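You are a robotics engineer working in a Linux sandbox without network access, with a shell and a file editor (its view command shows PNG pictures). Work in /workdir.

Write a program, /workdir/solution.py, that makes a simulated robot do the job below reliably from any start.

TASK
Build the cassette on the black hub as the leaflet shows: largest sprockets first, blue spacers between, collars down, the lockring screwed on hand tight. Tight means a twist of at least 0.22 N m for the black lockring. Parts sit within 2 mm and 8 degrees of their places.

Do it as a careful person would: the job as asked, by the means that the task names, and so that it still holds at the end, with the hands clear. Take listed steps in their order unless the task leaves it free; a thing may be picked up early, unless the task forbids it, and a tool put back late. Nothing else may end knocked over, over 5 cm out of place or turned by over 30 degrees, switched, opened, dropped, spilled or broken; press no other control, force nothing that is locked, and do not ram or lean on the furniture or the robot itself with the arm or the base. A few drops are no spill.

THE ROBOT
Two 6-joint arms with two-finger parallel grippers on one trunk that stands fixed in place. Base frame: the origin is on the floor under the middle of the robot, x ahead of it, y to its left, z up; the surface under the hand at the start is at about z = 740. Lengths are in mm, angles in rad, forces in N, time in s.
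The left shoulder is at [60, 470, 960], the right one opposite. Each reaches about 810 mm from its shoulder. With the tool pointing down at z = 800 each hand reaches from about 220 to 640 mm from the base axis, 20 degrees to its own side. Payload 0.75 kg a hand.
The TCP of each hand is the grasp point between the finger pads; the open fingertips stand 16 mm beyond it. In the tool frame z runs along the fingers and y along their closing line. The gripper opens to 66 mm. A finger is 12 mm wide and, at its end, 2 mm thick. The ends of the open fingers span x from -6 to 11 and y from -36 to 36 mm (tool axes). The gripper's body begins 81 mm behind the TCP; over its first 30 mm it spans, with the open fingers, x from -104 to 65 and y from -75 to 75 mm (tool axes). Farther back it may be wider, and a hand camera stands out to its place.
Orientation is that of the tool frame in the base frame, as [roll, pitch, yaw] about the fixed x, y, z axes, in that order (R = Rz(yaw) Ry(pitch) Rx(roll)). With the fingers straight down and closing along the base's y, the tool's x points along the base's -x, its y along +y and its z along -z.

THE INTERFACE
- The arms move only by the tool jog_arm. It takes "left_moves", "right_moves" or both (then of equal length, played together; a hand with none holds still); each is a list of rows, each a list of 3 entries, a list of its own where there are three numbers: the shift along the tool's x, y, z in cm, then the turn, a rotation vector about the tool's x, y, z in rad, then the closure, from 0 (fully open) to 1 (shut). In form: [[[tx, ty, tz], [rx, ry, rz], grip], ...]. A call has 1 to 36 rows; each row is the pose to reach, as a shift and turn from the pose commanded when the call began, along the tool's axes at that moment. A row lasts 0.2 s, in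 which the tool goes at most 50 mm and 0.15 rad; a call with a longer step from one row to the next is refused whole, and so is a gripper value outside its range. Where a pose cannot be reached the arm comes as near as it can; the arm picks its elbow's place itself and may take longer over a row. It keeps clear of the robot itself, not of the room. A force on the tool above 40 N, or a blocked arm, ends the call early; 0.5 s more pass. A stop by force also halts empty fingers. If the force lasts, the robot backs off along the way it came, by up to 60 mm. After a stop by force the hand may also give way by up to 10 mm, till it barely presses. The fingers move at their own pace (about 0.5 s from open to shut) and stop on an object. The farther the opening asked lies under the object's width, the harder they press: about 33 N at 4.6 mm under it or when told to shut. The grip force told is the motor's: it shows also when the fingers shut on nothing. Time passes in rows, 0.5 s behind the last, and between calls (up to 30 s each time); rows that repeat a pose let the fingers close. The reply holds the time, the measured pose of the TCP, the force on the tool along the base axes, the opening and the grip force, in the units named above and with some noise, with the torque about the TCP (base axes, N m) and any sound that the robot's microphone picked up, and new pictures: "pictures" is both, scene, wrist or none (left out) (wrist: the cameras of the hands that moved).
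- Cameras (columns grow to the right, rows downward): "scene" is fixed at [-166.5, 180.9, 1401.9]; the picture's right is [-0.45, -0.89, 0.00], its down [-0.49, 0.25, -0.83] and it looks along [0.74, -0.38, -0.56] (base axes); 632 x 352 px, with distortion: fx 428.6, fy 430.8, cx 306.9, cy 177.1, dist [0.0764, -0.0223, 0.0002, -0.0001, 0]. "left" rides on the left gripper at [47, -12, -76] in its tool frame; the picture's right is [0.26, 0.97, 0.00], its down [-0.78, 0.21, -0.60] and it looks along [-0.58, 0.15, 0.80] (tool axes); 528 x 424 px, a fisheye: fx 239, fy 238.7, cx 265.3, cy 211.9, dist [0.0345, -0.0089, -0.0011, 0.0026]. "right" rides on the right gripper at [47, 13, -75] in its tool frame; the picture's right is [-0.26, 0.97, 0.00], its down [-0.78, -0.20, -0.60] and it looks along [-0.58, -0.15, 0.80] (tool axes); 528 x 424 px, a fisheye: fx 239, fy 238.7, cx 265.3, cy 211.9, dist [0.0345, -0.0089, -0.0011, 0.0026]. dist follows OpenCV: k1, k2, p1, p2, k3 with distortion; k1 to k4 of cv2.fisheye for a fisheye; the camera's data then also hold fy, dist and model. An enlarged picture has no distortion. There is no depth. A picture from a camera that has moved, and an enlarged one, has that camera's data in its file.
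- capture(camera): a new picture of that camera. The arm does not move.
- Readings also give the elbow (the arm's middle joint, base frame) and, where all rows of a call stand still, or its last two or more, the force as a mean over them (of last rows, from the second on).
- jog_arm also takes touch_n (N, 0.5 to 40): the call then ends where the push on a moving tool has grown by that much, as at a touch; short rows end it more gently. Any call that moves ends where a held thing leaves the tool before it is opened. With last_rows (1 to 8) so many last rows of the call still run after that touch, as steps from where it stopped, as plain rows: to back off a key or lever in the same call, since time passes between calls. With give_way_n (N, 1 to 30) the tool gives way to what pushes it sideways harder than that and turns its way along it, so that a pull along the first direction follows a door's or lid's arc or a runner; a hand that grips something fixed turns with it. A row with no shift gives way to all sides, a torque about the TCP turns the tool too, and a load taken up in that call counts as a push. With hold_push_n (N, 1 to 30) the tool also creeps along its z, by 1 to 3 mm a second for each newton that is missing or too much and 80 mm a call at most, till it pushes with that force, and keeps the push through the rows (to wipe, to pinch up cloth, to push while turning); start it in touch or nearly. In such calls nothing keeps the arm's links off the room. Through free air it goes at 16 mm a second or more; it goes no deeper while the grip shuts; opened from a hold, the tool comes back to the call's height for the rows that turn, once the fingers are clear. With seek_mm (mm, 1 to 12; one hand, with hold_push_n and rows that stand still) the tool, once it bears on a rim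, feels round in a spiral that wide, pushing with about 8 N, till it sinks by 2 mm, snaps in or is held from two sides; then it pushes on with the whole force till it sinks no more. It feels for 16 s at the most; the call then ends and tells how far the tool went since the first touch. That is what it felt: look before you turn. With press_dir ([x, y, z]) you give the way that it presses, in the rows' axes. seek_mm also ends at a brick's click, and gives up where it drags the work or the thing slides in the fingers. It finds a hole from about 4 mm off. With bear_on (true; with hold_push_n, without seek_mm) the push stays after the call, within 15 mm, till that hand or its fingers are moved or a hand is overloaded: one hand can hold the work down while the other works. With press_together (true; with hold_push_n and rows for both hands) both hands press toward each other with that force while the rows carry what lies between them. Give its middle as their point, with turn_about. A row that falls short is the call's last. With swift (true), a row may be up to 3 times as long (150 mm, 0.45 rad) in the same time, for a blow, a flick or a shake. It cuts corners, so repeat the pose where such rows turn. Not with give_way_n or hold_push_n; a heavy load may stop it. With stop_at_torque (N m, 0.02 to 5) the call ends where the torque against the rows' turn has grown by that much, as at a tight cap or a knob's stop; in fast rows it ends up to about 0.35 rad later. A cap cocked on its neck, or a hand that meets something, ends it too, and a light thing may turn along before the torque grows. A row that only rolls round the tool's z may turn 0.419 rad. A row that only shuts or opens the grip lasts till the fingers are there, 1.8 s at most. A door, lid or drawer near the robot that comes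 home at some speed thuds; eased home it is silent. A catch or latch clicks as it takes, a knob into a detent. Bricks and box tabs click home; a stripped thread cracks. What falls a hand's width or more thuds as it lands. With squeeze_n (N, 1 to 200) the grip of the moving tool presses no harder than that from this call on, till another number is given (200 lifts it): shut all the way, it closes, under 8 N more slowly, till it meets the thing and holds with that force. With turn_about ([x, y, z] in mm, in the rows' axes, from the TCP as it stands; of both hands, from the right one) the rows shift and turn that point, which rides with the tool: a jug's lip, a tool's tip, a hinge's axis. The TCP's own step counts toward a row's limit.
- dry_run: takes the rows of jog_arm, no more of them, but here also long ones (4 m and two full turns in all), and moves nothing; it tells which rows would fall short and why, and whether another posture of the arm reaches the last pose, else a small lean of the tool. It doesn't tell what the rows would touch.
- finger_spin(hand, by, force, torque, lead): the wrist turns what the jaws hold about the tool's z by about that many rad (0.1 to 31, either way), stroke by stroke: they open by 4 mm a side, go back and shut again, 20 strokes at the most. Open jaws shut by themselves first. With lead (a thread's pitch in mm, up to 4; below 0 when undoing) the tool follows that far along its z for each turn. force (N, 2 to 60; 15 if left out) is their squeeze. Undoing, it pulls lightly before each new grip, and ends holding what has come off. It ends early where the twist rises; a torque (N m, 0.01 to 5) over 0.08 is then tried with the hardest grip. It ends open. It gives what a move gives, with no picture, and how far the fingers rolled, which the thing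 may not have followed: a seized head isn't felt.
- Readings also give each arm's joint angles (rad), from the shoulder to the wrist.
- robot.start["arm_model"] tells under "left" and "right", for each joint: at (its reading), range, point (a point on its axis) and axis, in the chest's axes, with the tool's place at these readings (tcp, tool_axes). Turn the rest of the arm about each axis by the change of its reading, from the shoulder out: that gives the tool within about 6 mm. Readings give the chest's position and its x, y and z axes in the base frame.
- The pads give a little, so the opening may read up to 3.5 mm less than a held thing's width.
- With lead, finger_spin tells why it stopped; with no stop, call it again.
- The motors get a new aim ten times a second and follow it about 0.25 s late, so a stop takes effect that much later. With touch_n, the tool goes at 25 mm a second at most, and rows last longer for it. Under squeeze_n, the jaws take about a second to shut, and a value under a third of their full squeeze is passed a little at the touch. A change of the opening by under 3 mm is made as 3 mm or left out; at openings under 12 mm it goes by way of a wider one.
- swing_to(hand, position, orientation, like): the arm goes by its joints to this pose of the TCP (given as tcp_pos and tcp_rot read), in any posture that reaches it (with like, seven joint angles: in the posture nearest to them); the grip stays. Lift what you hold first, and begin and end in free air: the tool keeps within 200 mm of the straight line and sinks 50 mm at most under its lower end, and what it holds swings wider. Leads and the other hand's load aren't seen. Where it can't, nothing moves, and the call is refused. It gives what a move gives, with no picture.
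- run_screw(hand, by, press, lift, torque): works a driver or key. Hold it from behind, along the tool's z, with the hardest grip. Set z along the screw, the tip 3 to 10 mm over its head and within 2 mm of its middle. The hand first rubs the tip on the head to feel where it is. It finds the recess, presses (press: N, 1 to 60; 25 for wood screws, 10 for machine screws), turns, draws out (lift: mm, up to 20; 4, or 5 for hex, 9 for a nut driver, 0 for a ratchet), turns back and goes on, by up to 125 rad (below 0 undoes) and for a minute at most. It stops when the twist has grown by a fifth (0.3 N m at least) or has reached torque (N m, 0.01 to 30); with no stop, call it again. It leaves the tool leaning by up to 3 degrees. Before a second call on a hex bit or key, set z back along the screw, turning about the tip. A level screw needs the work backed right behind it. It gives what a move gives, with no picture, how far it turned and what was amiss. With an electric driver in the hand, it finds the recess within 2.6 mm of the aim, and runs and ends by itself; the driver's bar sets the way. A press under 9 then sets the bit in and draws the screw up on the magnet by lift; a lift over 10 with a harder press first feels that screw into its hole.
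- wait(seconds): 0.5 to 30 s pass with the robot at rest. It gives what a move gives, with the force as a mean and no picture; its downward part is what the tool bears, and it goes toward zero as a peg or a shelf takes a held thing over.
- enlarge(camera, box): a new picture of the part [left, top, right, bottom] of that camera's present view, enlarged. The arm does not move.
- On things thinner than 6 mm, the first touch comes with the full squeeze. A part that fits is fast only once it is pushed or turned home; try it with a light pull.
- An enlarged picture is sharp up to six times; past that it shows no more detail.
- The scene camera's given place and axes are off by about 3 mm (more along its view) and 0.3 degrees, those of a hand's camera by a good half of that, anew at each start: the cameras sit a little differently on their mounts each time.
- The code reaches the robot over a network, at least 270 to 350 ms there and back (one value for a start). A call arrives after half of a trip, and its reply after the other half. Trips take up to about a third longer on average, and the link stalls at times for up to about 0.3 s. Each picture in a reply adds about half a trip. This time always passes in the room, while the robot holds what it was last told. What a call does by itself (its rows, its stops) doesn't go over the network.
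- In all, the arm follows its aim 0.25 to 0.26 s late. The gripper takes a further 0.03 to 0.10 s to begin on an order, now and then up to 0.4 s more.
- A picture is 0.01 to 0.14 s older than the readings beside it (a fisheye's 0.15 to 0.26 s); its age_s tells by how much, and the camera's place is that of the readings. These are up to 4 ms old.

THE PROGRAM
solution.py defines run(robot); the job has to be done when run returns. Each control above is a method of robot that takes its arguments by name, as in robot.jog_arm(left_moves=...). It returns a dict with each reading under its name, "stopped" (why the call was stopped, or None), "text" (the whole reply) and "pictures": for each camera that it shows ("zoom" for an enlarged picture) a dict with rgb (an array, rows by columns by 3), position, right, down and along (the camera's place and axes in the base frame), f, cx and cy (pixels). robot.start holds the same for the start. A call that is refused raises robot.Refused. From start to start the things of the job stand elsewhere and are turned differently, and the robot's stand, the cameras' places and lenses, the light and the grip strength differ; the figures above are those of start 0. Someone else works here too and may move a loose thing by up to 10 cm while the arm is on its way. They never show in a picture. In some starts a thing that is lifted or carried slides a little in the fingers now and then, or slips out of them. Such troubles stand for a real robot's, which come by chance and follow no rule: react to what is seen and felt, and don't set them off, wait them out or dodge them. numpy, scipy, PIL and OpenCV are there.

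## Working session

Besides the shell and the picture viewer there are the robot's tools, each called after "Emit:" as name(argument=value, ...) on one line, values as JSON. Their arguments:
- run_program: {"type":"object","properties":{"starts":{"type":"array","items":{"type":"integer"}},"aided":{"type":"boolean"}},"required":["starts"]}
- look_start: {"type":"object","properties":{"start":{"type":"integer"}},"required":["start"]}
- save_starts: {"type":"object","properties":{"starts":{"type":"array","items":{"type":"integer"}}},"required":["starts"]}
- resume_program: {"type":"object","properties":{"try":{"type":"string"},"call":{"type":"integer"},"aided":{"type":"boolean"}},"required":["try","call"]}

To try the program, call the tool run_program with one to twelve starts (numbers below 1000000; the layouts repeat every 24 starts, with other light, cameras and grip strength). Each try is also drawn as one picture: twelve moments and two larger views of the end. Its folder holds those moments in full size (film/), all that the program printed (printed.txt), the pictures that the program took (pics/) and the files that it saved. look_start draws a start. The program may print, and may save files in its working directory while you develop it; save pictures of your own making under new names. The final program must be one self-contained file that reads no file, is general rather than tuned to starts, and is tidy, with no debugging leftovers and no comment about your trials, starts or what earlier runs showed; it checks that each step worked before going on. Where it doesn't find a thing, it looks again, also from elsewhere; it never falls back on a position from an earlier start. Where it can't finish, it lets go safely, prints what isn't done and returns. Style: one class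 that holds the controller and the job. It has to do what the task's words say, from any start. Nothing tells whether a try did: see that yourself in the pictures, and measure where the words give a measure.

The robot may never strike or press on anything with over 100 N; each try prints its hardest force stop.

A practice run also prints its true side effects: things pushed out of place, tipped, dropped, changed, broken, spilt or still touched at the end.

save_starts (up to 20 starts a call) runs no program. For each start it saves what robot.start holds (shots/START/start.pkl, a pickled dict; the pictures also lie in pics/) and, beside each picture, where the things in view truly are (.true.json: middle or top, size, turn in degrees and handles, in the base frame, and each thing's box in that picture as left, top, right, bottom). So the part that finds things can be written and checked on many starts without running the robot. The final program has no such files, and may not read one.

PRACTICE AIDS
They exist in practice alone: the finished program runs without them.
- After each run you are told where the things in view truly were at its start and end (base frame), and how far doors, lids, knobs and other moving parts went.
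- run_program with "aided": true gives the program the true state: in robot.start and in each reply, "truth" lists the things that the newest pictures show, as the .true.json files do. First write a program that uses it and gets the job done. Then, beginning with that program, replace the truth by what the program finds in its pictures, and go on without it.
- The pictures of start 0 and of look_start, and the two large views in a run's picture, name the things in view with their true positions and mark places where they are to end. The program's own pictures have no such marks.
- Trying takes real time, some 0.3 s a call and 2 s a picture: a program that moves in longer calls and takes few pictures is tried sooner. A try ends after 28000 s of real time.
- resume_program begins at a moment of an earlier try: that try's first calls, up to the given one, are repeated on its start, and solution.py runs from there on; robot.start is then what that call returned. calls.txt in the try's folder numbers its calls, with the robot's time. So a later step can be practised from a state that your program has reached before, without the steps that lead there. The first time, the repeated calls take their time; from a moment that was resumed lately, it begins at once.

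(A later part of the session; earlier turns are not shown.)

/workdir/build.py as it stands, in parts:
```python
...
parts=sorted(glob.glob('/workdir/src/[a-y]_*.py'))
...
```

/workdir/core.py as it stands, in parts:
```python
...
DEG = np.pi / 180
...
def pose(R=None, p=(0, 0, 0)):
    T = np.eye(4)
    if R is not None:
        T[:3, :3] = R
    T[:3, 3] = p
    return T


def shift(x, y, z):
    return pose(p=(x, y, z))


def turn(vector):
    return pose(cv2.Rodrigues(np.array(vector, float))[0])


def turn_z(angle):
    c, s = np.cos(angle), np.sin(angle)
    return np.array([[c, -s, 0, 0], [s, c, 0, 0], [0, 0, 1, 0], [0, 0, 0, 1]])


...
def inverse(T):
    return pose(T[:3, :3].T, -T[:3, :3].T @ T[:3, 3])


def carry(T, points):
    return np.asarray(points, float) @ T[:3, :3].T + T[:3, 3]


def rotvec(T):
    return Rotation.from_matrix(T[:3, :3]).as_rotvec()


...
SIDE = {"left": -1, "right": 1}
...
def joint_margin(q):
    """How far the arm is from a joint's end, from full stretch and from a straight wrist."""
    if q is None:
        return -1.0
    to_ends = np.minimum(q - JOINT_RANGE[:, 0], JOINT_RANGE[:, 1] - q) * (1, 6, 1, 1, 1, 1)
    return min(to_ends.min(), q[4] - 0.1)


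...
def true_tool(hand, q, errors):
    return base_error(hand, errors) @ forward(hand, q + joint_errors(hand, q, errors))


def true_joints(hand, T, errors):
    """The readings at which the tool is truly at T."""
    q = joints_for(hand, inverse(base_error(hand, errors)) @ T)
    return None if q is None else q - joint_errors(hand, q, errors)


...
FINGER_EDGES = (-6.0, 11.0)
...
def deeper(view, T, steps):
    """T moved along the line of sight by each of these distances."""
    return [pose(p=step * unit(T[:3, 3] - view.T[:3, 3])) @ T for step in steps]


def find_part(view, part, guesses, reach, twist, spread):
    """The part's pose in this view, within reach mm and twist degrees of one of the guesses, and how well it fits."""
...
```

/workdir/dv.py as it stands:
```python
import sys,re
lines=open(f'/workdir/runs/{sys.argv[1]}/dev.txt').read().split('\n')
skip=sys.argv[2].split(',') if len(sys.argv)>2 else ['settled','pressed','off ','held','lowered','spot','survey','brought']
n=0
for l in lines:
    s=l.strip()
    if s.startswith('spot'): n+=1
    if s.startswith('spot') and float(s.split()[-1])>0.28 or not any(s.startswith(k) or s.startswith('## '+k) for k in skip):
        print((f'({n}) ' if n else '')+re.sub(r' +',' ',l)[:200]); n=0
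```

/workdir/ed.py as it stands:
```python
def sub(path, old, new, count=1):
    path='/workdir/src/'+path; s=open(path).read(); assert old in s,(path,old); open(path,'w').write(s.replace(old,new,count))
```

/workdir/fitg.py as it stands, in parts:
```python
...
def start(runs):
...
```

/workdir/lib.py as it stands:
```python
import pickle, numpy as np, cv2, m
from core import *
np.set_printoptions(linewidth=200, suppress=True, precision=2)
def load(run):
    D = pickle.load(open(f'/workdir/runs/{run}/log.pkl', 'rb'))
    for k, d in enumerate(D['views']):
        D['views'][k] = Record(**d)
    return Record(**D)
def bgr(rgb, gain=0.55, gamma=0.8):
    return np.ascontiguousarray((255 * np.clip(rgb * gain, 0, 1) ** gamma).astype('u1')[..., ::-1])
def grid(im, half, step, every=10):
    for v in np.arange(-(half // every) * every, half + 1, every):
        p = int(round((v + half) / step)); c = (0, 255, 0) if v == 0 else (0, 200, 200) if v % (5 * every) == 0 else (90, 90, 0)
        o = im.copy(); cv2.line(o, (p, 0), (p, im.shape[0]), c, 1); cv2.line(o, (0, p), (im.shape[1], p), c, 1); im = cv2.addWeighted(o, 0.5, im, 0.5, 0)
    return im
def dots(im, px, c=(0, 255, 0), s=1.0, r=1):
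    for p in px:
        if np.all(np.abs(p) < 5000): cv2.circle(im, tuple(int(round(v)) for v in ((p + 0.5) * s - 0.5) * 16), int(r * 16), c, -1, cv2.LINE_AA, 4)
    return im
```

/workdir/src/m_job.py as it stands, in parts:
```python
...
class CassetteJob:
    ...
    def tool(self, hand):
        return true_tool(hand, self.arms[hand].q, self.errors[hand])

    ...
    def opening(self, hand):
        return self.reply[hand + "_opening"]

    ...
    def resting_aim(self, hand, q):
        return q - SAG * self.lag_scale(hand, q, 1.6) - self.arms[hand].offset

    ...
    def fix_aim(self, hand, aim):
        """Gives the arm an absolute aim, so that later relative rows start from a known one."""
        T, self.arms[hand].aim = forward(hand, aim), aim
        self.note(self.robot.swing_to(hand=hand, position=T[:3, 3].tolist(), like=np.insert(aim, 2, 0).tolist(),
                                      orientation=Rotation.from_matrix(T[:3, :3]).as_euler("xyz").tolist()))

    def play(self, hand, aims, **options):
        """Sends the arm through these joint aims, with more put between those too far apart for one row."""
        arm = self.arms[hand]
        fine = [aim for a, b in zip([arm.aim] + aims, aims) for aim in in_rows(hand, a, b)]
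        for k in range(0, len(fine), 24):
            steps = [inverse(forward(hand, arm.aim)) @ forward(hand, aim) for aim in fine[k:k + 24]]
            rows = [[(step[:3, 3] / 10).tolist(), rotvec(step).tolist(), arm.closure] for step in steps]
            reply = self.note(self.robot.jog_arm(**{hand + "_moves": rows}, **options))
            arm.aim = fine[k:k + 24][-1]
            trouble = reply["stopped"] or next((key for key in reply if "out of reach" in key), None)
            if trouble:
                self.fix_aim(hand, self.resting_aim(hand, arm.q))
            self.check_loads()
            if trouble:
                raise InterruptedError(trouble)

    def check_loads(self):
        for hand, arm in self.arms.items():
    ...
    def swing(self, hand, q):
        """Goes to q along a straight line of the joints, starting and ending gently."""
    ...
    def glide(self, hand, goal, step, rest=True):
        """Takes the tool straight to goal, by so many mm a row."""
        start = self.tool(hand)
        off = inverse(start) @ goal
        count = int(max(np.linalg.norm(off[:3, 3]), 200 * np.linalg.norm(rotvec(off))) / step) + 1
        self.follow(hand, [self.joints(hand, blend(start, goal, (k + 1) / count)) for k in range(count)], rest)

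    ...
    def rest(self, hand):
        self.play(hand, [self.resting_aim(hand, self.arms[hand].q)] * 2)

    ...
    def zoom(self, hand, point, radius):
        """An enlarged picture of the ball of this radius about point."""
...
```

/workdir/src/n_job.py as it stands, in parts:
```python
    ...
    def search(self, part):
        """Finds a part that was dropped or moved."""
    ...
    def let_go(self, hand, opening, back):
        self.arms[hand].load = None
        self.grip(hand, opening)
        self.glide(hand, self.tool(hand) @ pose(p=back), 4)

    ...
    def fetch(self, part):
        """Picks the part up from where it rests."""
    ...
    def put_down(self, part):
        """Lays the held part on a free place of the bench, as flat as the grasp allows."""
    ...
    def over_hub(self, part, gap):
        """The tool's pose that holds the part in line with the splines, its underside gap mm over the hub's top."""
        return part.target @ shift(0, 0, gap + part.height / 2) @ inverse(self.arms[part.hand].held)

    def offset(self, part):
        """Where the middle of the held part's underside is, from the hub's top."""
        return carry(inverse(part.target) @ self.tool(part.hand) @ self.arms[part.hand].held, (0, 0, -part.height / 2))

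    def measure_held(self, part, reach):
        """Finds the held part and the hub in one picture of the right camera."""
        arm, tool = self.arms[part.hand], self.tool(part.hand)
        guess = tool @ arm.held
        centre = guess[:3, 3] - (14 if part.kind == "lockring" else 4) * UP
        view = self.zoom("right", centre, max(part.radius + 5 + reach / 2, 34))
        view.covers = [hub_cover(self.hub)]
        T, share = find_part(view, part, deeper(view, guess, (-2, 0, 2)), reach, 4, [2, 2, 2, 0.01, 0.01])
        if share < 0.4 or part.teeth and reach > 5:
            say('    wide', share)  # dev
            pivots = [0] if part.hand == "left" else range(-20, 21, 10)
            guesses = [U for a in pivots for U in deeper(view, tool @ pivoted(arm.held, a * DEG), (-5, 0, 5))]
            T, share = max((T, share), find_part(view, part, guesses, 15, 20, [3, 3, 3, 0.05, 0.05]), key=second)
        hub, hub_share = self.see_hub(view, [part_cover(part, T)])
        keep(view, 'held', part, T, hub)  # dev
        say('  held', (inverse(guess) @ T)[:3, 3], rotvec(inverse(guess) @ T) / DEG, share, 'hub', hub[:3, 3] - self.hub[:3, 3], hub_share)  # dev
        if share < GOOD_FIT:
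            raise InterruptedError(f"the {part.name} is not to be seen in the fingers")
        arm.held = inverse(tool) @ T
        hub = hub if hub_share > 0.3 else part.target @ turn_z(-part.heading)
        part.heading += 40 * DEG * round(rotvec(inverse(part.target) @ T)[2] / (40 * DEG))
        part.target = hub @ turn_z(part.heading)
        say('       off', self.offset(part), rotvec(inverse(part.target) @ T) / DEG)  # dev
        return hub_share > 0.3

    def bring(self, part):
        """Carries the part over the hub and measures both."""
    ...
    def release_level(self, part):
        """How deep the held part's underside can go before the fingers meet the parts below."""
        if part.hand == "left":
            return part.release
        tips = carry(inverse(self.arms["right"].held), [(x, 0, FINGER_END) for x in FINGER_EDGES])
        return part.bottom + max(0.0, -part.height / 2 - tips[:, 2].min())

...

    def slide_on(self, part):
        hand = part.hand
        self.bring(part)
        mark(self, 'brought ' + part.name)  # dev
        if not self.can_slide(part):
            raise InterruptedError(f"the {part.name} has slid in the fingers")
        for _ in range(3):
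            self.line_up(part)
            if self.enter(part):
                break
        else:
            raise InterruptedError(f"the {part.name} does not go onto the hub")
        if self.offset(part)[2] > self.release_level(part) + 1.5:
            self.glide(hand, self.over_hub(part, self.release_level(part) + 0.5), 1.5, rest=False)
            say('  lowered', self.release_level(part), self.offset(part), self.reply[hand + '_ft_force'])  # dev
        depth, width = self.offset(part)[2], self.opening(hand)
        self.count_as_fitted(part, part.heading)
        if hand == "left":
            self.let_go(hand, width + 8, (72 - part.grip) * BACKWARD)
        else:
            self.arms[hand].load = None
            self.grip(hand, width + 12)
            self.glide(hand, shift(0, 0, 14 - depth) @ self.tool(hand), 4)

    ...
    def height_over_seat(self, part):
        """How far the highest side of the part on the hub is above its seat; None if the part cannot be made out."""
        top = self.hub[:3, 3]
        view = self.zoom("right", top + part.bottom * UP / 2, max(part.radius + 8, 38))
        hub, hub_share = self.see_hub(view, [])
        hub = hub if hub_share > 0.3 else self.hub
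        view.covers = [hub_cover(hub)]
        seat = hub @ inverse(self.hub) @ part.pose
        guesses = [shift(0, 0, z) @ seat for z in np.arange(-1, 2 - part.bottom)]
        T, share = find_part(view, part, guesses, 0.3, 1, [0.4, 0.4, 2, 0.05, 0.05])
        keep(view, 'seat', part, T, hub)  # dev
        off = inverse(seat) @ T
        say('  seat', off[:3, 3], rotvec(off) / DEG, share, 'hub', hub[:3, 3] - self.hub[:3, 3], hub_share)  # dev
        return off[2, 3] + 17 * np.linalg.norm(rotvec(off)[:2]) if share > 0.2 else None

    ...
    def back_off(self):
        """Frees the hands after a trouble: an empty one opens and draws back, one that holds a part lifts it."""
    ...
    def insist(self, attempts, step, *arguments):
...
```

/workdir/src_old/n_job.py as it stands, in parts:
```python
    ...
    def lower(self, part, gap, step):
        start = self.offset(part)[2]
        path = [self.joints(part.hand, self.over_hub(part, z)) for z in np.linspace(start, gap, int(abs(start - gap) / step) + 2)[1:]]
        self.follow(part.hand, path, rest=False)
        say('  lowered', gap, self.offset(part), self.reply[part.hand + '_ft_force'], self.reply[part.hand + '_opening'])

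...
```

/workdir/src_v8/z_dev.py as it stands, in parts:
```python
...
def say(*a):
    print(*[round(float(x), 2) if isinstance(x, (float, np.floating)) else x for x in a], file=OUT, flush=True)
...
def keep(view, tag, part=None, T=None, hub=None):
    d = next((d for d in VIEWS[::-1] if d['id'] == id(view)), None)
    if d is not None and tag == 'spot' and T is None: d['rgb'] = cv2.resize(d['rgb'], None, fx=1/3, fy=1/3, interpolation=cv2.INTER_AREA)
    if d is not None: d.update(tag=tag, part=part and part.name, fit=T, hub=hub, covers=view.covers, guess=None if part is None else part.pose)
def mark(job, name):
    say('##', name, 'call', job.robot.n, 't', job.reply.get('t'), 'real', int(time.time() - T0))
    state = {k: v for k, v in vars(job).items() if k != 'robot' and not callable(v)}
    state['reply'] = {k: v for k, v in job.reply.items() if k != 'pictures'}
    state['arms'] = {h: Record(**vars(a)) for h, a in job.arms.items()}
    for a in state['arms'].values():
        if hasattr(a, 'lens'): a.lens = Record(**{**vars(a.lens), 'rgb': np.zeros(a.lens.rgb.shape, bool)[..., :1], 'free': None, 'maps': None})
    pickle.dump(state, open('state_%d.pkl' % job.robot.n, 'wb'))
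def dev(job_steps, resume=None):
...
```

```bash
cd /workdir && awk '/## done 11-tooth/{f=1} f' runs/035_start39/dev.txt | cut -c1-200 | head -60; echo ======; awk '/surveyed/{f=1} f' runs/035_start43/dev.txt | cut -c1-200 | head -34; echo =====; awk '/## done third/{f=1} f' runs/035_start42/dev.txt | cut -c1-200 | head -30
```

```text
## done 11-tooth sprocket call 423 t 905.4 real 1398
  grasp right rim True 0.0 1.0 0.84 0.74
  close [-1.47  0.12  0.29] [-0.05  0.02  0.  ] 0.72
  take right rim True 0.0 1.0 0.84 0.74
    settled 2 0.26 0.3
  gripped 37.5 27.9 [ 0.31 -0.36 -0.34] [-2.9, -0.1, -0.2]
  held [ 0.21 -0.25 -0.12] [-0.25 -0.1  -0.  ] 0.52 hub [ 0.14  0.89 -0.33] 0.69
       off [ 0.65  0.41 30.13] [-0.27 -0.1  -0.  ]
## brought lockring call 437 t 936.7 real 1425
    settled 1 0.42 3.71
  held [ 0.43 -0.34  0.55] [-0.12 -0.06  0.  ] 0.57 hub [ 3.58  2.78 -5.17] 0.31
       off [ 2.57 -2.99  9.39] [-0.02  0.37  0.07]
    settled 17 0.3 6.25
  pressed [-0.99  0.5   5.93] [-3.1, -2.5, 14.8] 37.5
  pressed [-0.92  0.35  5.61] [-1.6, -1.0, 13.4] 37.5
  pressed [-0.12 -0.32  5.25] [-10.0, -9.1, 7.7] 37.5
  pressed [-0.12 -0.34  5.16] [-11.9, -7.8, 8.6] 37.5
    wide 0.2
  held [-1.25  0.84 -1.85] [-1.66 -2.82  0.  ] 0.31 hub [ 0.45  0.6  -0.49] 0.17
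       off [-1.05  0.31  3.34] [-1.08 -2.07  0.19]
    settled 3 0.87 3.23
  held [ 1.8  -1.48  1.73] [-1.64 -1.13  0.  ] 0.48 hub [ 2.71  2.   -3.94] 0.2
       off [ 1.45 -1.17  4.45] [-1.06 -0.74  0.13]
    settled 17 1.5 4.46
  pressed [ 0.01 -0.71  4.47] [-15.0, -10.9, 13.1] 37.5
  pressed [-0.48 -0.47  4.25] [-24.7, -16.3, 10.9] 37.5
  pressed [-1.05  0.1   3.52] [-12.0, -7.7, 12.6] 37.5
  pressed [-1.02  0.2   3.24] [-9.4, -5.3, 11.2] 37.5
  held [ 1.63 -0.98  1.48] [-1.47 -1.73 -0.  ] 0.58 hub [ 3.42  2.3  -3.81] 0.19
       off [ 0.85 -0.95  4.7 ] [-1.14 -0.98  0.48]
    settled 5 0.96 5.02
    wide 0.29
  held [ 0.3  -0.79 -0.26] [-3.08 -3.66 -0.  ] 0.55 hub [-1.84  0.58 -4.24] 0.08
       off [ 0.27 -1.21  5.18] [-2.92 -3.14  0.04]
    settled 17 0.86 5.93
  pressed [-0.74  1.63  5.4 ] [-7.6, -4.6, 9.4] 37.5
  pressed [-1.19  1.37  5.51] [-0.7, 0.5, 10.0] 37.5
  pressed [ 0.68 -0.13  4.74] [-2.1, -1.4, 5.9] 37.5
  pressed [ 2.16 -0.64  3.12] [-12.8, -9.8, 8.1] 37.5
  held [ 0.65 -0.2   1.02] [ 0.25 -0.23 -0.  ] 0.58 hub [ 4.31  2.77 -4.42] 0.21
       off [ 2.84 -0.82  4.13] [ 0.59 -0.01  0.14]
TROUBLE the lockring does not go onto the hub
  held [-0.37  0.02  0.06] [0.12 0.21 0.  ] 0.57 hub [-0.44  0.43 -0.17] 0.7
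       off [ 0.95  1.32 28.6 ] [-0.04 -0.02 -0.07]
## brought lockring call 529 t 1068.8 real 2170
    settled 5 1.06 4.51
  held [ 0.02 -0.22 -0.05] [0.09 0.   0.  ] 0.59 hub [-0.71  0.59 -0.32] 0.43
       off [-1.36  1.46  5.87] [ 0.6   0.78 -0.04]
    settled 6 0.38 3.11
  pressed [-0.36  0.65 -2.14] [-4.2, -4.2, 6.2] 37.5
  held [ 0.45  0.27 -0.6 ] [-0.13 -0.04 -0.  ] 0.55 hub [ 2.13  1.4  -2.5 ] 0.3
       off [ 1.39 -1.75 -0.56] [-0.1   0.05  0.1 ]
    settled 1 0.52 5.11
  held [-0.25  0.48  0.4 ] [0.23 0.1  0.  ] 0.59 hub [-0.21  0.34 -0.26] 0.44
       off [-3.53  2.85  3.52] [0.52 0.73 0.17]
    settled 6 0.39 2.16
  pressed [-0.55  1.21 -2.44] [-6.4, -5.5, 4.6] 37.5
  held [ 0.26 -0.76 -0.18] [-0.2  -0.02 -0.  ] 0.56 hub [ 2.36  1.7  -2.45] 0.29
       off [-0.29  0.43 -2.62] [-0.15  0.07  0.05]
  ring [-1.03  0.19  4.33] [ 0. -0.  1.] 0.65
======
## surveyed call 36 t 103.0 real 156
  grasp left face True 0.0 1.0 0.6 0.29
  close [ 1.   -0.28 -1.19] [ 0.12  0.96 -0.09] 0.47
  take left face True 0.0 1.0 0.59 0.29
    settled 1 0.15 0.12
  gripped 10.1 33.3 [ 0.1  -0.19  0.15] [2.9, -2.1, 0.4]
    wide 0.53
  held [ 0.37  0.32 -1.54] [-0.04  0.09 -0.23] 0.53 hub [ 0.34 -0.44  0.78] 0.71
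       off [ 0.9  -0.53  8.65] [-0.05  0.82 -0.16]
## brought sprocket cluster call 52 t 148.8 real 222
    settled 2 0.7 2.78
  held [-0.36  0.02 -0.05] [-0.02  0.09 -0.  ] 0.54 hub [ 0.34 -0.4   0.42] 0.79
       off [0.42 0.89 3.91] [0.65 0.25 0.15]
    settled 9 0.49 2.54
  pressed [-0.61 -0.08 -8.65] [-4.0, 1.4, 3.0] 10.1
  held [ 0.19 -0.28  0.13] [ 0.06  0.04 -0.05] 0.55 hub [ 0.23 -0.43  0.16] 0.8
       off [-0.45 -0.25 -8.26] [-0.38  0.42  0.03]
call 69 jog_arm t 173.6 STOP stopped in row 18 (left hand): the force on the tool passed its limit at 40 N (the readings are from after the stop); the commanded pose is now the measured one [] [498.9,
TROUBLE stopped in row 18 (left hand): the force on the tool passed its limit at 40 N (the readings are from after the stop); the commanded pose is now the measured one
    wide 0.54
  held [0.05 0.07 0.  ] [  0.4    0.48 120.64] 0.54 hub [ 0.21 -0.43  0.83] 0.69
       off [-0.27  1.02 12.  ] [ 0.89 -0.47  0.56]
## brought sprocket cluster call 78 t 196.1 real 325
    settled 0 0.58 5.55
  held [ 0.41  0.09 -0.09] [-0.03 -0.03  0.02] 0.55 hub [ 0.25 -0.51  0.67] 0.8
       off [-0.3   0.1   6.24] [ 0.69 -0.62 -0.25]
    settled 4 0.08 0.76
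  pressed [  0.28   0.45 -11.83] [-8.5, 6.6, 2.7] 10.1
  held [-0.29  0.15 -0.04] [-0.02 -0.   -0.04] 0.55 hub [ 0.2  -0.39  0.26] 0.7
       off [ -0.03   0.48 -11.46] [0.9  0.03 0.05]
  lowered -33.5 [  0.15  -1.19 -16.31] [-19.7, 23.9, 13.2]
  seat [ 0.11 -0.09  0.18] [0.02 0.06 0.18] 0.54 hub [ 0.06 -0.58 -0.49] 0.69
## done sprocket cluster call 94 t 230.2 real 406
  grasp right rim True 0.0 1.0 0.79 0.76
=====
## done third spacer call 301 t 627.7 real 913
  grasp left face True 0.0 1.0 0.8 0.35
  close [ 0.99 -0.48 -1.5 ] [-0.13 -0.08  2.55] 0.55
  take left face True 0.0 1.0 0.75 0.35
    settled 6 0.59 -0.06
  gripped 0.8 28.1 [ 0.43 -0.59 -0.1 ] [2.6, -2.9, 2.1]
    wide 0.08
  held [ 8.53  0.02 -0.1 ] [ -0.72   0.95 -11.6 ] 0.55 hub [ 0.07 -0.15  0.08] 0.73
       off [8.14 0.14 9.8 ] [ -1.26   1.07 -11.45]
## brought 17-tooth sprocket call 320 t 673.8 real 969
TROUBLE a pose is out of the left arm's reach
    wide 0.6
  held [-0.79  2.89 -0.16] [-0.04 -0.31  4.29] 0.6 hub [ 0.35 -0.35 -0.14] 0.8
       off [-0.36  1.71 12.31] [-0.59 -0.17  4.08]
## brought 17-tooth sprocket call 332 t 713.3 real 1027
    settled 5 0.67 3.8
  held [0.12 0.06 0.2 ] [ 0.04 -0.06 -0.02] 0.59 hub [ 0.45 -0.41 -0.09] 0.85
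       off [0.23 0.1  2.53] [-1.07 -0.04  0.1 ]
    settled 0 0.17 3.03
  pressed [ -0.52   0.11 -10.48] [1.7, -1.2, 3.2] 0.8
  held [-0.15 -0.17  0.89] [ 0.97 -1.52 -0.03] 0.48 hub [ 0.18 -0.32 -0.45] 0.8
       off [-0.4   0.1  -9.23] [ 0.7  -0.8  -0.11]
  seat [-0.06  0.22 -0.08] [ 0.04  0.06 -0.36] 0.47 hub [ 0.18 -0.01 -0.14] 0.72
## done 17-tooth sprocket call 349 t 751.6 real 1093
  grasp left face True 0.0 1.0 0.56 0.35
  close [ 0.06  0.31 -0.15] [-0.01 -0.25  2.23] 0.54
  take left face True 0.0 1.0 0.57 0.35
    settled 11 1.21 -0.61
  gripped 0.8 27.3 [ 0.93 -0.55  0.06] [-1.3, 1.6, -0.4]
    wide 0.53
```

```bash
cd /workdir && cat src/zz_probe.py; python3 dv.py 035_start38 | cut -c1-200 | grep -A16 -B3 "TROUBLE" | head -40;  python3 dv.py 035_start44 | cut -c1-200 | grep -A8 "TROUBLE" | head -40; python3 dv.py 035_start26 | cut -c1-200 | grep -A8 "TROUBLE" | head -40; cat runs/035_start*/dev.txt | grep "^  held" | sed 's/.*hub//; s/[][]//g' | awk '{d=sqrt($1*$1+$2*$2+$3*$3); b=int($4*10); n[b]++; if(d>m[b])m[b]=d; if(d>1.5)c[b]++} END{for(b=0;b<10;b++) print b/10,n[b],m[b],c[b]}'
```

```text
def dropper(job,plan):
    spy=job.robot; real=Spy.__getattr__(spy,'jog_arm')
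    def jog_arm(**k):
        hand='left' if 'left_moves' in k else 'right'; rows=k[hand+'_moves']; part=job.arms[hand].load
        if part and part.name in plan and len(rows)>4:
            n=plan[part.name]; plan[part.name]-=len(rows)
            if n<len(rows)-2 or plan[part.name]<=0:
                del plan[part.name]; n=max(1,min(n,len(rows)-2)); c=max(0,1-(job.opening(hand)+12)/66)
                r=real(**{hand+'_moves':rows[:n-1]+[[a,b,c] for a,b,_ in rows[n-1:n+2]]})
                r=real(**{hand+'_moves':[[[0,0,0],[0,0,0],c]]*2}); job.note(r)
                say('## drop',part.name,(job.tool(hand)@job.arms[hand].held)[:3,3],(job.tool(hand)@job.arms[hand].held)[:3,2])
                r=real(**{hand+'_moves':[[[0,0,-1],[0,0,0],c]]*2+[[[0,0,-1],[0,0,0],1.0]]*4})
                return {**r,'stopped':'probe'}
        return real(**k)
    spy.jog_arm=jog_arm
def probe(job):
    rng=np.random.default_rng(int(job.robot.start['left_tcp_pos'][0]*10)+SEED)
    dropper(job,{p.name:int(rng.integers(*ROWS)) for p in job.parts if rng.random()<SHARE or p.teeth==30})
    for hand in SIDE: job.fix_aim(hand, job.arms[hand].q)
    job.insist(4,job.survey); job.insist(4,job.find_hub); mark(job,'surveyed')
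    for k,part in enumerate(job.parts[:COUNT]):
        try: job.insist(7,job.mount,part)
        except RuntimeError as e:
            say('## GAVE UP',part.name,e,part.state)
            job.insist(3,job.clear_hands)
            if part.state!='fitted':
                part.state='gone'
                for later in job.parts[k+1:-1]: later.bottom-=part.height
    job.insist(3,job.clear_hands)
SEED,SHARE,COUNT,ROWS=2,1.0,1,(5,55)
run=dev(probe)
 take left face True 0.0 1.0 0.82 0.34
 gripped 0.8 25.1 [ 0.24 -0.51 -0.09] [0.1, 1.0, -1.2]
call 116 jog_arm t 275.5 STOP stopped in row 6 (left hand): the held thing left the tool; the commanded pose is now the measured one [] [422.7, 159.7, 904.3] [300.6, -420.0, 1079.3]
TROUBLE the 21-tooth sprocket left the fingers
(1)  spot [408.22 138.07 745. ] [426.75 136.98 774.43] [-0.08 0.55 0.83] 0.63
 confirm [427.27 136.65 774.03] [-0.08 0.55 0.83] 0.65
 grasp left face True 0.0 0.5 0.04 0.2
 close [ 0.43 -2.49 0.68] [ 0.18 0.31 120.22] 0.5
 take left face True 0.0 0.5 0.06 0.12
 gripped 1.0 25.2 [ 0.06 0.26 -0.31] [0.7, -0.3, 0.1]
 wide 0.62
 seat [-0.26 0.03 0.17] [ 0.23 -0.09 -0.31] 0.44 hub [-0.03 -0.46 -0.54] 0.73
## done 21-tooth sprocket call 160 t 366.5 real 557
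 grasp right rim True 0.0 1.0 0.78 0.78
 close [ 0.05 -0.26 0.02] [-0.03 0.06 0. ] 0.61
 take right rim True 0.0 1.0 0.78 0.78
 gripped 40.5 25.1 [ 0.33 -0.85 0.84] [-0.6, -0.4, 0.9]
 seat [-0.58 -0.42 1.99] [-0.36 1.45 -0. ] 0.32 hub [-0.47 0.12 -0.44] 0.74
## done second spacer call 204 t 431.1 real 662
 grasp right face True 0.0 1.0 0.6 None
TROUBLE the second spacer left the fingers
(28)  spot [ 516.22 -102.29 877.08] [ 525.63 -117.08 892.45] [ 0.35 -0.5 0.79] 0.58
 confirm [ 526.86 -117.66 891.06] [ 0.33 -0.5 0.8 ] 0.39
 grasp right rim True 2.5 0.5 0.5 0.71
 close [-0.41 0.21 -0.98] [0.02 0.2 0. ] 0.51
 take right rim True 2.5 0.5 0.49 0.71
 gripped 40.3 33.6 [-0.42 0.22 -0.34] [-8.6, -4.1, -0.4]
 seat [-0.71 -0.36 2.12] [ 0.01 2.6 -0. ] 0.38 hub [-0.36 0.1 -0.85] 0.72
## done second spacer call 212 t 447.6 real 725
TROUBLE the second spacer left the fingers
(8)  spot [ 633.6 -252.48 745. ] [ 634.09 -245.28 740.61] [0.03 0.02 1. ] 0.59
 confirm [ 633.34 -245.55 740.42] [0. 0. 1.] 0.64
 grasp right rim True 2.5 0.5 0.2 0.67
 close [ 0.36 -0.44 -0.12] [0.1 0.01 0. ] 0.51
 take right rim True 2.5 0.5 0.19 0.67
 gripped 40.3 32.4 [-1.78 -0.21 -2.63] [5.4, 1.5, -0.7]
 seat [-0.89 0.4 2.33] [ 1.28 2.76 -0. ] 0.36 hub [-0.65 0.88 -0.14] 0.76
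## done second spacer call 210 t 449.2 real 694
0 1 4.65828 1
0.1 4 5.61271 1
0.2 8 7.15233 6
0.3 10 6.87559 2
0.4 8 6.92553 2
0.5 3 1.21351 
0.6 72 1.58802 2
0.7 188 1.5708 5
0.8 99 2.89239 4
0.9   
```

```bash
cd /workdir && python3 - <<'EOF'
from ed import sub
sub('m_job.py','''            trouble = reply["stopped"] or next((key for key in reply if "out of reach" in key), None)
            if trouble:
                self.fix_aim(hand, self.resting_aim(hand, arm.q))
            self.check_loads()
            if trouble:
                raise InterruptedError(trouble)
''','''            trouble = reply["stopped"] or next((key for key in reply if "out of reach" in key), None)
            arrived = np.abs(arm.q - arm.aim).max() < 1.5 * DEG
            if trouble:
                self.fix_aim(hand, self.resting_aim(hand, arm.q))
            self.check_loads()
            if trouble and not ("was blocked;" in trouble and arrived):
                raise InterruptedError(trouble)
''')
sub('m_job.py','''        """Sends the arm through these joint aims, with more put between those too far apart for one row."""''',
'''        """Sends the arm through these joint aims, with more put between those too far apart for one row.  A stop
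        is a trouble, except where the arm is called blocked by nothing while its joints are at their aim."""''')
sub('n_job.py','''        hub = hub if hub_share > 0.3 else part.target @ turn_z(-part.heading)
''','''        before = part.target @ turn_z(-part.heading)
        seen = hub_share > (0.3 if np.linalg.norm((hub - before)[:3, 3]) < 1.5 else 0.5)
        hub = hub if seen else before
''')
sub('n_job.py','''        return hub_share > 0.3

''','''        return seen

''')
sub('n_job.py','''        hub = hub if hub_share > 0.3 else self.hub
''','''        hub = hub if hub_share > 0.45 else self.hub
''')
sub('n_job.py','''        if self.offset(part)[2] > self.release_level(part) + 1.5:
            self.glide(hand, self.over_hub(part, self.release_level(part) + 0.5), 1.5, rest=False)
            say('  lowered', self.release_level(part), self.offset(part), self.reply[hand + '_ft_force'])  # dev
''','''        self.lower(part)
''')
sub('n_job.py','''    def slide_on(self, part):''','''    def lower(self, part):
        """Takes the part down the splines as far as the fingers can go, or till it binds."""
        floor = self.release_level(part) + 0.5
        while self.offset(part)[2] > floor + 1:
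            goal = max(floor, self.offset(part)[2] - 9)
            self.glide(part.hand, self.over_hub(part, goal), 1.5, rest=False)
            say('  lowered', goal, self.offset(part), self.reply[part.hand + '_ft_force'])  # dev
            if goal == floor or self.offset(part)[2] > goal + 4:
                break

    def slide_on(self, part):''')
EOF
cat runs/035_start*/dev.txt | grep "lowered -33" | head -20
cat > src/zz_flat.py <<'EOF'
def probe(job):
    rng=np.random.default_rng(int(job.robot.start['left_tcp_pos'][0]*10))
    for hand in SIDE: job.fix_aim(hand, job.arms[hand].q)
    job.insist(4,job.survey); job.insist(4,job.find_hub); mark(job,'surveyed')
    part=job.parts[(2,4,6)[int(job.robot.start['left_tcp_pos'][0]*10)%3]]; every=part.grasps
    job.fetch(part); job.put_down(part)
    real=job.grip; S=[200]
    job.grip=lambda hand,width,squeeze=200: real(hand,width,S[0] if width==0 else squeeze)
    for squeeze,lean in TRIALS:
        S[0]=squeeze
        try:
            part.grasps=every; job.search(part)
            part.grasps=[g for g in every if g.kind=='wall' and g.press and abs(np.arccos(abs(g.T[2,2]))/DEG-lean)<1 and g.worth>0.1]
            job.fetch(part); hand=part.holder; T=job.tool(hand); o=[job.opening(hand)]
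            for vec in ((0.5,0,0),(-0.5,0,0),(0,0.5,0.6),(0,-0.4,-0.6),(0,0,0)):
                q=true_joints(hand,T@turn(vec),job.errors[hand])
                if joint_margin(q)>0.1: job.swing(hand,q)
                job.rest(hand); o.append(job.opening(hand))
            view=job.zoom(hand,part.pose[:3,3],part.radius+10)
            F,share=find_part(view,part,deeper(view,part.pose,(-3,0,3)),5,4,[2,2,2,0.05,0.05]); keep(view,'close',part,F)
            say('## RESULT held',part.name,squeeze,lean,hand,o,(inverse(part.pose)@F)[:3,3],rotvec(inverse(part.pose)@F)/DEG,share)
            job.glide(hand,shift(0,0,-52)@T,6); part.state='lost'; job.let_go(hand,part.grasp.spread,part.grasp.back)
        except InterruptedError as e:
            say('## RESULT lost',part.name,squeeze,lean,e); part.state='lost'
            with suppress(InterruptedError): job.back_off()
TRIALS=[(s,l) for l in (14,0) for s in (200,5,10)]*2
run=dev(probe)
EOF
python3 build.py src/z_dev.py src/zz_flat.py; python3 -c "
import pickle
for k in range(24): print(k,int(pickle.load(open(f'shots/{k}/start.pkl','rb'))['left_tcp_pos'][0]*10)%3,end='; ')"
```

```text
  lowered -33.5 [ -0.03  -0.02 -35.49] [-7.7, 7.3, 4.7]
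  lowered -33.5 [  0.12   0.15 -35.54] [-8.1, 8.2, 4.2]
  lowered -33.5 [  0.43  -0.21 -34.89] [-5.1, 9.3, 4.5]
  lowered -33.5 [ -0.17   0.45 -35.03] [-6.7, 12.5, 3.6]
  lowered -33.5 [  0.06  -0.29 -35.29] [-5.9, 9.7, 4.1]
  lowered -33.5 [ -0.38  -0.03 -35.01] [-4.5, 6.8, 3.3]
  lowered -33.5 [ -0.03  -0.42 -35.  ] [-8.8, 12.3, 5.5]
  lowered -33.5 [ -0.41  -0.06 -34.87] [-8.8, 12.6, 4.8]
  lowered -33.5 [  0.15  -1.19 -16.31] [-19.7, 23.9, 13.2]
  lowered -33.5 [ -0.43  -0.43 -35.79] [-5.8, 11.8, 5.5]
  lowered -33.5 [  0.24  -0.04 -32.54] [-7.2, 4.9, 5.4]
  lowered -33.5 [ -0.06  -0.06 -35.43] [-6.3, 9.4, 4.1]
0 1; 1 1; 2 0; 3 1; 4 1; 5 1; 6 1; 7 0; 8 0; 9 2; 10 2; 11 1; 12 2; 13 2; 14 1; 15 1; 16 1; 17 2; 18 2; 19 2; 20 0; 21 1; 22 2; 23 2; 
```

Emit:
run_program(starts=[47,44], aided=true)

```text
start 47: the program ran to its end; ended at 1048 s after 522 calls; force stops 0; side effects: none; picture: runs/036_start47/film.png
truly, at the start (base frame, mm): sprocket cluster middle [471.0, 53.0, 812.0], turned 100.0 degrees; blue spacer middle [518.0, -268.0, 763.0], turned -127.0 degrees; twenty-one-tooth sprocket middle [454.0, 132.0, 794.0], turned 10.0 degrees; blue spacer middle [414.0, -403.0, 763.0], turned -127.0 degrees; nineteen-tooth sprocket middle [476.0, 14.0, 790.0], turned 10.0 degrees; blue spacer middle [533.0, -387.0, 763.0], turned -127.0 degrees; seventeen-tooth sprocket middle [448.0, 172.0, 786.0], turned 10.0 degrees; fifteen-tooth sprocket middle [463.0, 94.0, 782.0], turned -80.0 degrees; thirteen-tooth sprocket middle [585.0, -319.0, 764.0], turned -127.0 degrees; eleven-tooth sprocket middle [466.0, -336.0, 764.0], turned -127.0 degrees; black lockring middle [481.0, -454.0, 757.0], turned -127.0 degrees; sprocket holder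 middle [464.0, 93.0, 759.0], turned -80.0 degrees; peg board middle [500.0, -361.0, 752.0], turned -127.0 degrees
truly, at the end (base frame, mm):

start 44: the program ran to its end; ended at 945 s after 463 calls; force stops 0; side effects: none; picture: runs/036_start44/film.png
truly, at the start (base frame, mm): sprocket cluster middle [463.0, 81.0, 812.0], turned 106.0 degrees; blue spacer middle [520.0, -237.0, 763.0], turned -94.0 degrees; twenty-one-tooth sprocket middle [439.0, 158.0, 794.0], turned 16.0 degrees; blue spacer middle [509.0, -407.0, 763.0], turned -94.0 degrees; nineteen-tooth sprocket middle [472.0, 42.0, 790.0], turned 16.0 degrees; blue spacer middle [598.0, -328.0, 763.0], turned -94.0 degrees; seventeen-tooth sprocket middle [429.0, 197.0, 786.0], turned 16.0 degrees; fifteen-tooth sprocket middle [452.0, 121.0, 782.0], turned -74.0 degrees; thirteen-tooth sprocket middle [604.0, -243.0, 764.0], turned -94.0 degrees; eleven-tooth sprocket middle [515.0, -322.0, 764.0], turned -94.0 degrees; black lockring middle [593.0, -412.0, 757.0], turned -94.0 degrees; sprocket holder middle [452.0, 120.0, 759.0], turned -74.0 degrees; peg board middle [557.0, -325.0, 752.0], turned -94.0 degrees
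truly, at the end (base frame, mm):
```

```bash
cd /workdir && for s in 47 44; do grep -h "RESULT\|gripped\|STOP\|CRASH\|Error" runs/036_start$s/dev.txt | sed 's/; the commanded pose.*//; s/  */ /g' | cut -c1-220; echo; done
```

```text
 gripped 1.2 20.1 [-0.59 0.06 -0.1 ] [1.5, -1.8, -0.2]
call 82 jog_arm t 208.0 STOP stopped in row 3 (right hand): the held thing left the tool
## RESULT lost 17-tooth sprocket 200 14 stopped in row 3 (right hand): the held thing left the tool
 gripped 25.9 2.6 [-2.19 1.17 -2.5 ] [5.0, 8.1, 5.1]
## RESULT lost 17-tooth sprocket 5 14 the fingers missed the 17-tooth sprocket
 gripped 19.0 6.1 [-1.71 0.57 -2.79] [-1.5, -1.3, 3.4]
call 154 jog_arm t 350.2 STOP stopped in row 3 (right hand): the held thing left the tool
## RESULT lost 17-tooth sprocket 10 14 the 17-tooth sprocket left the fingers
 gripped 19.0 19.7 [-0.55 -0.69 -3.78] [-2.4, 3.8, 2.1]
## RESULT held 17-tooth sprocket 200 0 left [19.0, 19.0, 19.0, 19.0, 19.0, 19.0] [-0.13 -0.11 0.02] [ 0.21 -0.42 -1.01] 0.65
 gripped 33.1 2.9 [-0.22 -0.57 -3.33] [5.0, 8.1, 6.3]
## RESULT lost 17-tooth sprocket 5 0 the fingers missed the 17-tooth sprocket
 gripped 18.7 9.5 [-0.28 -1.21 -3.65] [-0.7, -0.2, 1.1]
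## RESULT held 17-tooth sprocket 10 0 right [18.7, 18.7, 18.7, 18.7, 18.7, 18.7] [-0.04 1.53 0.08] [-0.13 -0.49 -0.12] 0.71
 gripped 0.0 14.5 [-3.51 0.12 -4.37] [-2.8, -5.5, -0.3]
## RESULT lost 17-tooth sprocket 200 14 the fingers missed the 17-tooth sprocket
 gripped 23.8 0.1 [-1.46 -1. -2.99] [-0.6, -1.6, -1.2]
## RESULT lost 17-tooth sprocket 5 14 the 17-tooth sprocket left the fingers
 gripped 19.0 6.7 [-2.72 0.95 -2.82] [3.6, 5.6, 4.0]
call 381 jog_arm t 802.7 STOP stopped in row 3 (right hand): the held thing left the tool
## RESULT lost 17-tooth sprocket 10 14 the 17-tooth sprocket left the fingers
 gripped 18.5 19.7 [ 0.61 -0.66 -3.52] [-1.2, 0.4, 5.0]
## RESULT held 17-tooth sprocket 200 0 left [18.2, 18.2, 18.2, 18.2, 18.2, 18.2] [-1.43 -1.01 -0.04] [-0.24 -0.74 -4.11] 0.63
 gripped 33.1 3.8 [ 1.02 -1.09 -3.54] [0.0, 1.8, 7.3]
## RESULT lost 17-tooth sprocket 5 0 the fingers missed the 17-tooth sprocket
 gripped 24.0 3.5 [ 0.2 -0.94 -3.32] [-0.4, 2.2, 6.0]
## RESULT held 17-tooth sprocket 10 0 left [18.7, 18.7, 18.7, 18.7, 18.7, 18.7] [-0.53 -1.05 -0.02] [-0.09 -0.51 -3.12] 0.61

 gripped 0.8 33.2 [ 0.41 0.17 -0.72] [-0.8, 2.0, 1.6]
 gripped 0.0 23.6 [-3.7 -0.48 -5.38] [-1.3, -3.0, 1.0]
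## RESULT lost 17-tooth sprocket 200 14 the fingers missed the 17-tooth sprocket
 gripped 20.9 0.1 [-2.42 -0.8 -2.43] [0.6, 2.2, -0.3]
call 113 jog_arm t 274.9 STOP stopped in row 4 (right hand): the held thing left the tool
## RESULT lost 17-tooth sprocket 5 14 the 17-tooth sprocket left the fingers
 gripped 23.9 0.0 [-1.36 1.63 -1.6 ] [-5.0, -6.9, 0.8]
call 146 jog_arm t 340.2 STOP stopped in row 4 (right hand): the held thing left the tool
## RESULT lost 17-tooth sprocket 10 14 the 17-tooth sprocket left the fingers
 gripped 17.9 32.8 [-0.21 0.15 -2.33] [-1.6, -2.9, 0.3]
## RESULT held 17-tooth sprocket 200 0 right [17.9, 17.9, 17.9, 17.9, 17.9, 17.9] [0.19 0.11 0.32] [ 0.2 -0.27 -0.45] 0.69
 gripped 26.2 1.6 [-0.09 0.66 -2.68] [5.3, 9.5, 1.2]
## RESULT lost 17-tooth sprocket 5 0 the fingers missed the 17-tooth sprocket
 gripped 25.5 2.0 [ 0.1 -0.11 -2.51] [6.3, 9.5, 2.2]
call 256 jog_arm t 569.5 STOP stopped in row 14 (right hand): the held thing left the tool
## RESULT lost 17-tooth sprocket 10 0 the 17-tooth sprocket left the fingers
 gripped 0.0 25.7 [-2.93 3.34 -3.53] [5.0, 9.9, -0.1]
## RESULT lost 17-tooth sprocket 200 14 the fingers missed the 17-tooth sprocket
 gripped 21.3 1.1 [-1.13 1. -1.72] [6.3, 10.4, 1.3]
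call 320 jog_arm t 695.5 STOP stopped in row 3 (right hand): the held thing left the tool
## RESULT lost 17-tooth sprocket 5 14 the 17-tooth sprocket left the fingers
 gripped 20.9 0.0 [-1.09 1.35 -2.64] [1.1, 4.0, -0.2]
## RESULT lost 17-tooth sprocket 10 14 the 17-tooth sprocket left the fingers
 gripped 0.0 26.1 [ 0.37 -1.99 -5.82] [6.5, -10.2, 2.8]
## RESULT lost 17-tooth sprocket 200 0 the fingers missed the 17-tooth sprocket
 gripped 23.6 0.3 [ 0.7 -1.45 -5.71] [4.3, -5.1, -0.8]
## RESULT lost 17-tooth sprocket 5 0 the 17-tooth sprocket left the fingers
 gripped 21.7 0.0 [-0.22 -0.89 -3.73] [-5.6, -10.9, -0.4]
## RESULT lost 17-tooth sprocket 10 0 the 17-tooth sprocket left the fingers
```

```bash
cd /workdir && cat > t_flat.py <<'EOF'
from lib import *
import sys
for run in sys.argv[1:]:
  D=load(run); print(run, 'hub',D.hub[:3,3])
  V=[v for v in D.views if getattr(v,'tag','')=='close']
  for n,(name,k,r) in enumerate(D.log,1):
    if name=='jog_arm' and 'squeeze_n' in k:
        h='left' if 'left_moves' in k else 'right'
        if k[h+'_moves'][0][2]==1:
            v=[v for v in V if v.call<n][-1]
            def tips(r):
                T=true_tool(h,np.delete(r[h+'_joint angles'],2),D.errors[h]); o=r[h+'_opening']/2
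                return T,carry(T,[(x,y,16) for y in (-o,o) for x in FINGER_EDGES])
            T0,t0=tips(D.log[n-2][2]); T1,t1=tips(r)
            print(n,h,k['squeeze_n'],'open',r[h+'_opening'],'part',v.fit[:3,3],'tipz before',t0[:,2]-740,'after',t1[:,2]-740,'F',D.log[n-2][2][h+'_ft_force'],'rel',carry(inverse(T0),v.fit[:3,3]),'n',n-v.call)
EOF
python3 t_flat.py 036_start47 036_start44 | sed 's/  */ /g'
```

```text
036_start47 hub [ 520. -102.26 898.17]
50 left 200 open 1.2 part [455.58 172.97 784.49] tipz before [53.39 67.2 53.31 67.12] after [53.71 67.54 53.71 67.54] F [-2.7, 2.6, 0.0] rel [ 1.19 0.26 41.2 ] n 9
82 right 200 open 0.0 part [358.09 41.74 741.53] tipz before [5.28 1.11 5.28 1.1 ] after [7.59 3.37 7.59 3.37] F [1.4, 1.1, 9.3] rel [ 10.23 -24.87 15.76] n 16
120 right 5 open 25.9 part [358.28 42.55 741.45] tipz before [5.97 1.75 5.9 1.68] after [5.46 1.23 5.45 1.22] F [-3.5, -8.8, 8.2] rel [ 10.73 -24. 16.39] n 23
153 right 10 open 19.0 part [357.41 42.72 741.26] tipz before [5.14 1. 5.11 0.97] after [5.23 1.06 5.23 1.07] F [0.0, -5.4, 11.8] rel [ 9.55 -23.93 16.1 ] n 17
188 left 200 open 19.0 part [356.19 40.89 740.83] tipz before [1.9 1.96 1.61 1.67] after [1.29 1.37 1.22 1.3 ] F [0.8, -0.7, 15.7] rel [ 3.3 -23.35 17.13] n 22
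229 right 5 open 33.1 part [354.27 41.63 741.5 ] tipz before [2.38 2.37 2. 2. ] after [2.28 2.27 2.12 2.11] F [4.6, 6.9, 11.7] rel [ 3.13 -22.45 16.9 ] n 15
263 right 10 open 18.7 part [353.92 41.32 741.3 ] tipz before [2.12 2.11 1.74 1.74] after [1.44 1.42 1.33 1.31] F [0.3, -0.6, 8.2] rel [ 1.83 -22.71 16.85] n 16
307 right 200 open 0.0 part [352.39 41.57 741.5 ] tipz before [5.05 0.9 5.04 0.89] after [6.82 2.62 6.82 2.62] F [-0.4, -2.2, 7.9] rel [ 10.11 -24.15 15.61] n 19
344 right 5 open 23.8 part [352.46 43.03 741.49] tipz before [5.36 1.2 5.27 1.11] after [5.82 1.67 5.82 1.66] F [-0.1, -0.5, 7.0] rel [ 10.25 -24.7 15.9 ] n 22
380 right 10 open 19.0 part [353.99 43.15 741.34] tipz before [5.98 1.78 5.96 1.76] after [6.19 1.94 6.12 1.87] F [-2.9, -7.5, 9.8] rel [ 10.42 -24.44 16.6 ] n 21
420 left 200 open 18.5 part [353.17 43.24 740.83] tipz before [1.22 1.28 0.99 1.04] after [0.62 0.71 0.59 0.68] F [-0.6, -3.3, 18.0] rel [ 0.94 -22.95 16.44] n 27
469 left 5 open 33.1 part [351.72 46.52 740.93] tipz before [0.8 0.86 0.55 0.61] after [1.23 1.29 1.12 1.18] F [0.9, -2.7, 18.1] rel [ 1.02 -22.82 15.93] n 27
507 left 10 open 24.0 part [351.67 46.37 741.03] tipz before [1.89 1.88 1.46 1.45] after [0.69 0.74 0.66 0.71] F [4.8, -7.3, 15.4] rel [ 2.35 -21.19 16.88] n 27
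036_start44 hub [ 516.36 -102.5 897.84]
46 left 200 open 0.8 part [430.59 196.35 785.89] tipz before [55.94 69.82 56.03 69.91] after [56.2 70.07 56.2 70.08] F [-4.4, 6.8, 5.0] rel [-0.2 0.38 41.68] n 4
81 right 200 open 0.0 part [357.2 34.74 742.17] tipz before [5.24 1.12 5.27 1.16] after [9.3 5.11 9.3 5.11] F [-0.8, -1.1, 9.3] rel [ 10.08 -25.26 15.15] n 17
112 right 5 open 20.9 part [358.57 37.5 741.79] tipz before [5.49 1.33 5.62 1.47] after [6.07 1.84 6.11 1.88] F [-3.3, -4.8, 8.8] rel [ 10.06 -24.4 15.74] n 16
145 right 10 open 23.9 part [359.95 37.46 742.25] tipz before [5.15 1.03 5.15 1.02] after [4.43 0.34 4.5 0.42] F [-6.1, -10.6, 6.1] rel [ 9.56 -24.53 15.1 ] n 18
178 right 200 open 17.9 part [359.49 38. 742.26] tipz before [1.92 1.84 1.73 1.66] after [1.58 1.51 1.55 1.47] F [2.5, 4.1, 9.8] rel [ 2.66 -23.89 15.64] n 17
221 right 5 open 26.2 part [359.12 36.06 741.94] tipz before [1.36 1.29 1.3 1.23] after [1.64 1.54 1.65 1.55] F [-1.8, -4.2, 6.5] rel [ 2.28 -24.53 15.4 ] n 17
254 right 10 open 25.5 part [359.21 36.1 742.07] tipz before [1.96 1.88 1.82 1.74] after [1.35 1.25 1.34 1.24] F [0.0, -0.8, 6.2] rel [ 2.29 -23.96 15.87] n 16
286 right 200 open 0.0 part [371.82 49.32 741.83] tipz before [5.32 1.16 5.38 1.22] after [7.1 2.91 7.1 2.91] F [-2.2, -7.7, 8.2] rel [ 10.23 -24.85 15.49] n 16
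319 right 5 open 21.3 part [366.47 54.4 742. ] tipz before [4.99 0.89 5.16 1.05] after [4.27 0.15 4.38 0.25] F [1.5, 2.2, 7.7] rel [ 9.76 -25.76 15.13] n 18
350 right 10 open 20.9 part [366.99 55.44 741.89] tipz before [4.62 0.53 4.77 0.68] after [5.23 1.21 5.3 1.29] F [-3.2, -6.3, 5.0] rel [ 9.1 -24.35 15.05] n 16
389 left 200 open 0.0 part [364.92 52.65 740.89] tipz before [2.71 2.84 2.48 2.61] after [2.57 2.83 2.57 2.83] F [-6.8, 5.9, 9.5] rel [ 0.52 -23.3 17.89] n 27
427 left 5 open 23.6 part [370.39 48.86 740.96] tipz before [3.17 3.26 2.75 2.84] after [3.58 3.67 3.34 3.43] F [0.7, -5.0, 13.4] rel [ 0.49 -22.92 18.29] n 27
460 right 10 open 21.7 part [379.5 46.86 741.97] tipz before [1.5 1.42 1.28 1.2 ] after [2.28 2.13 2.27 2.11] F [4.6, 7.5, 9.4] rel [ 1.7 -23.78 15.52] n 19
```

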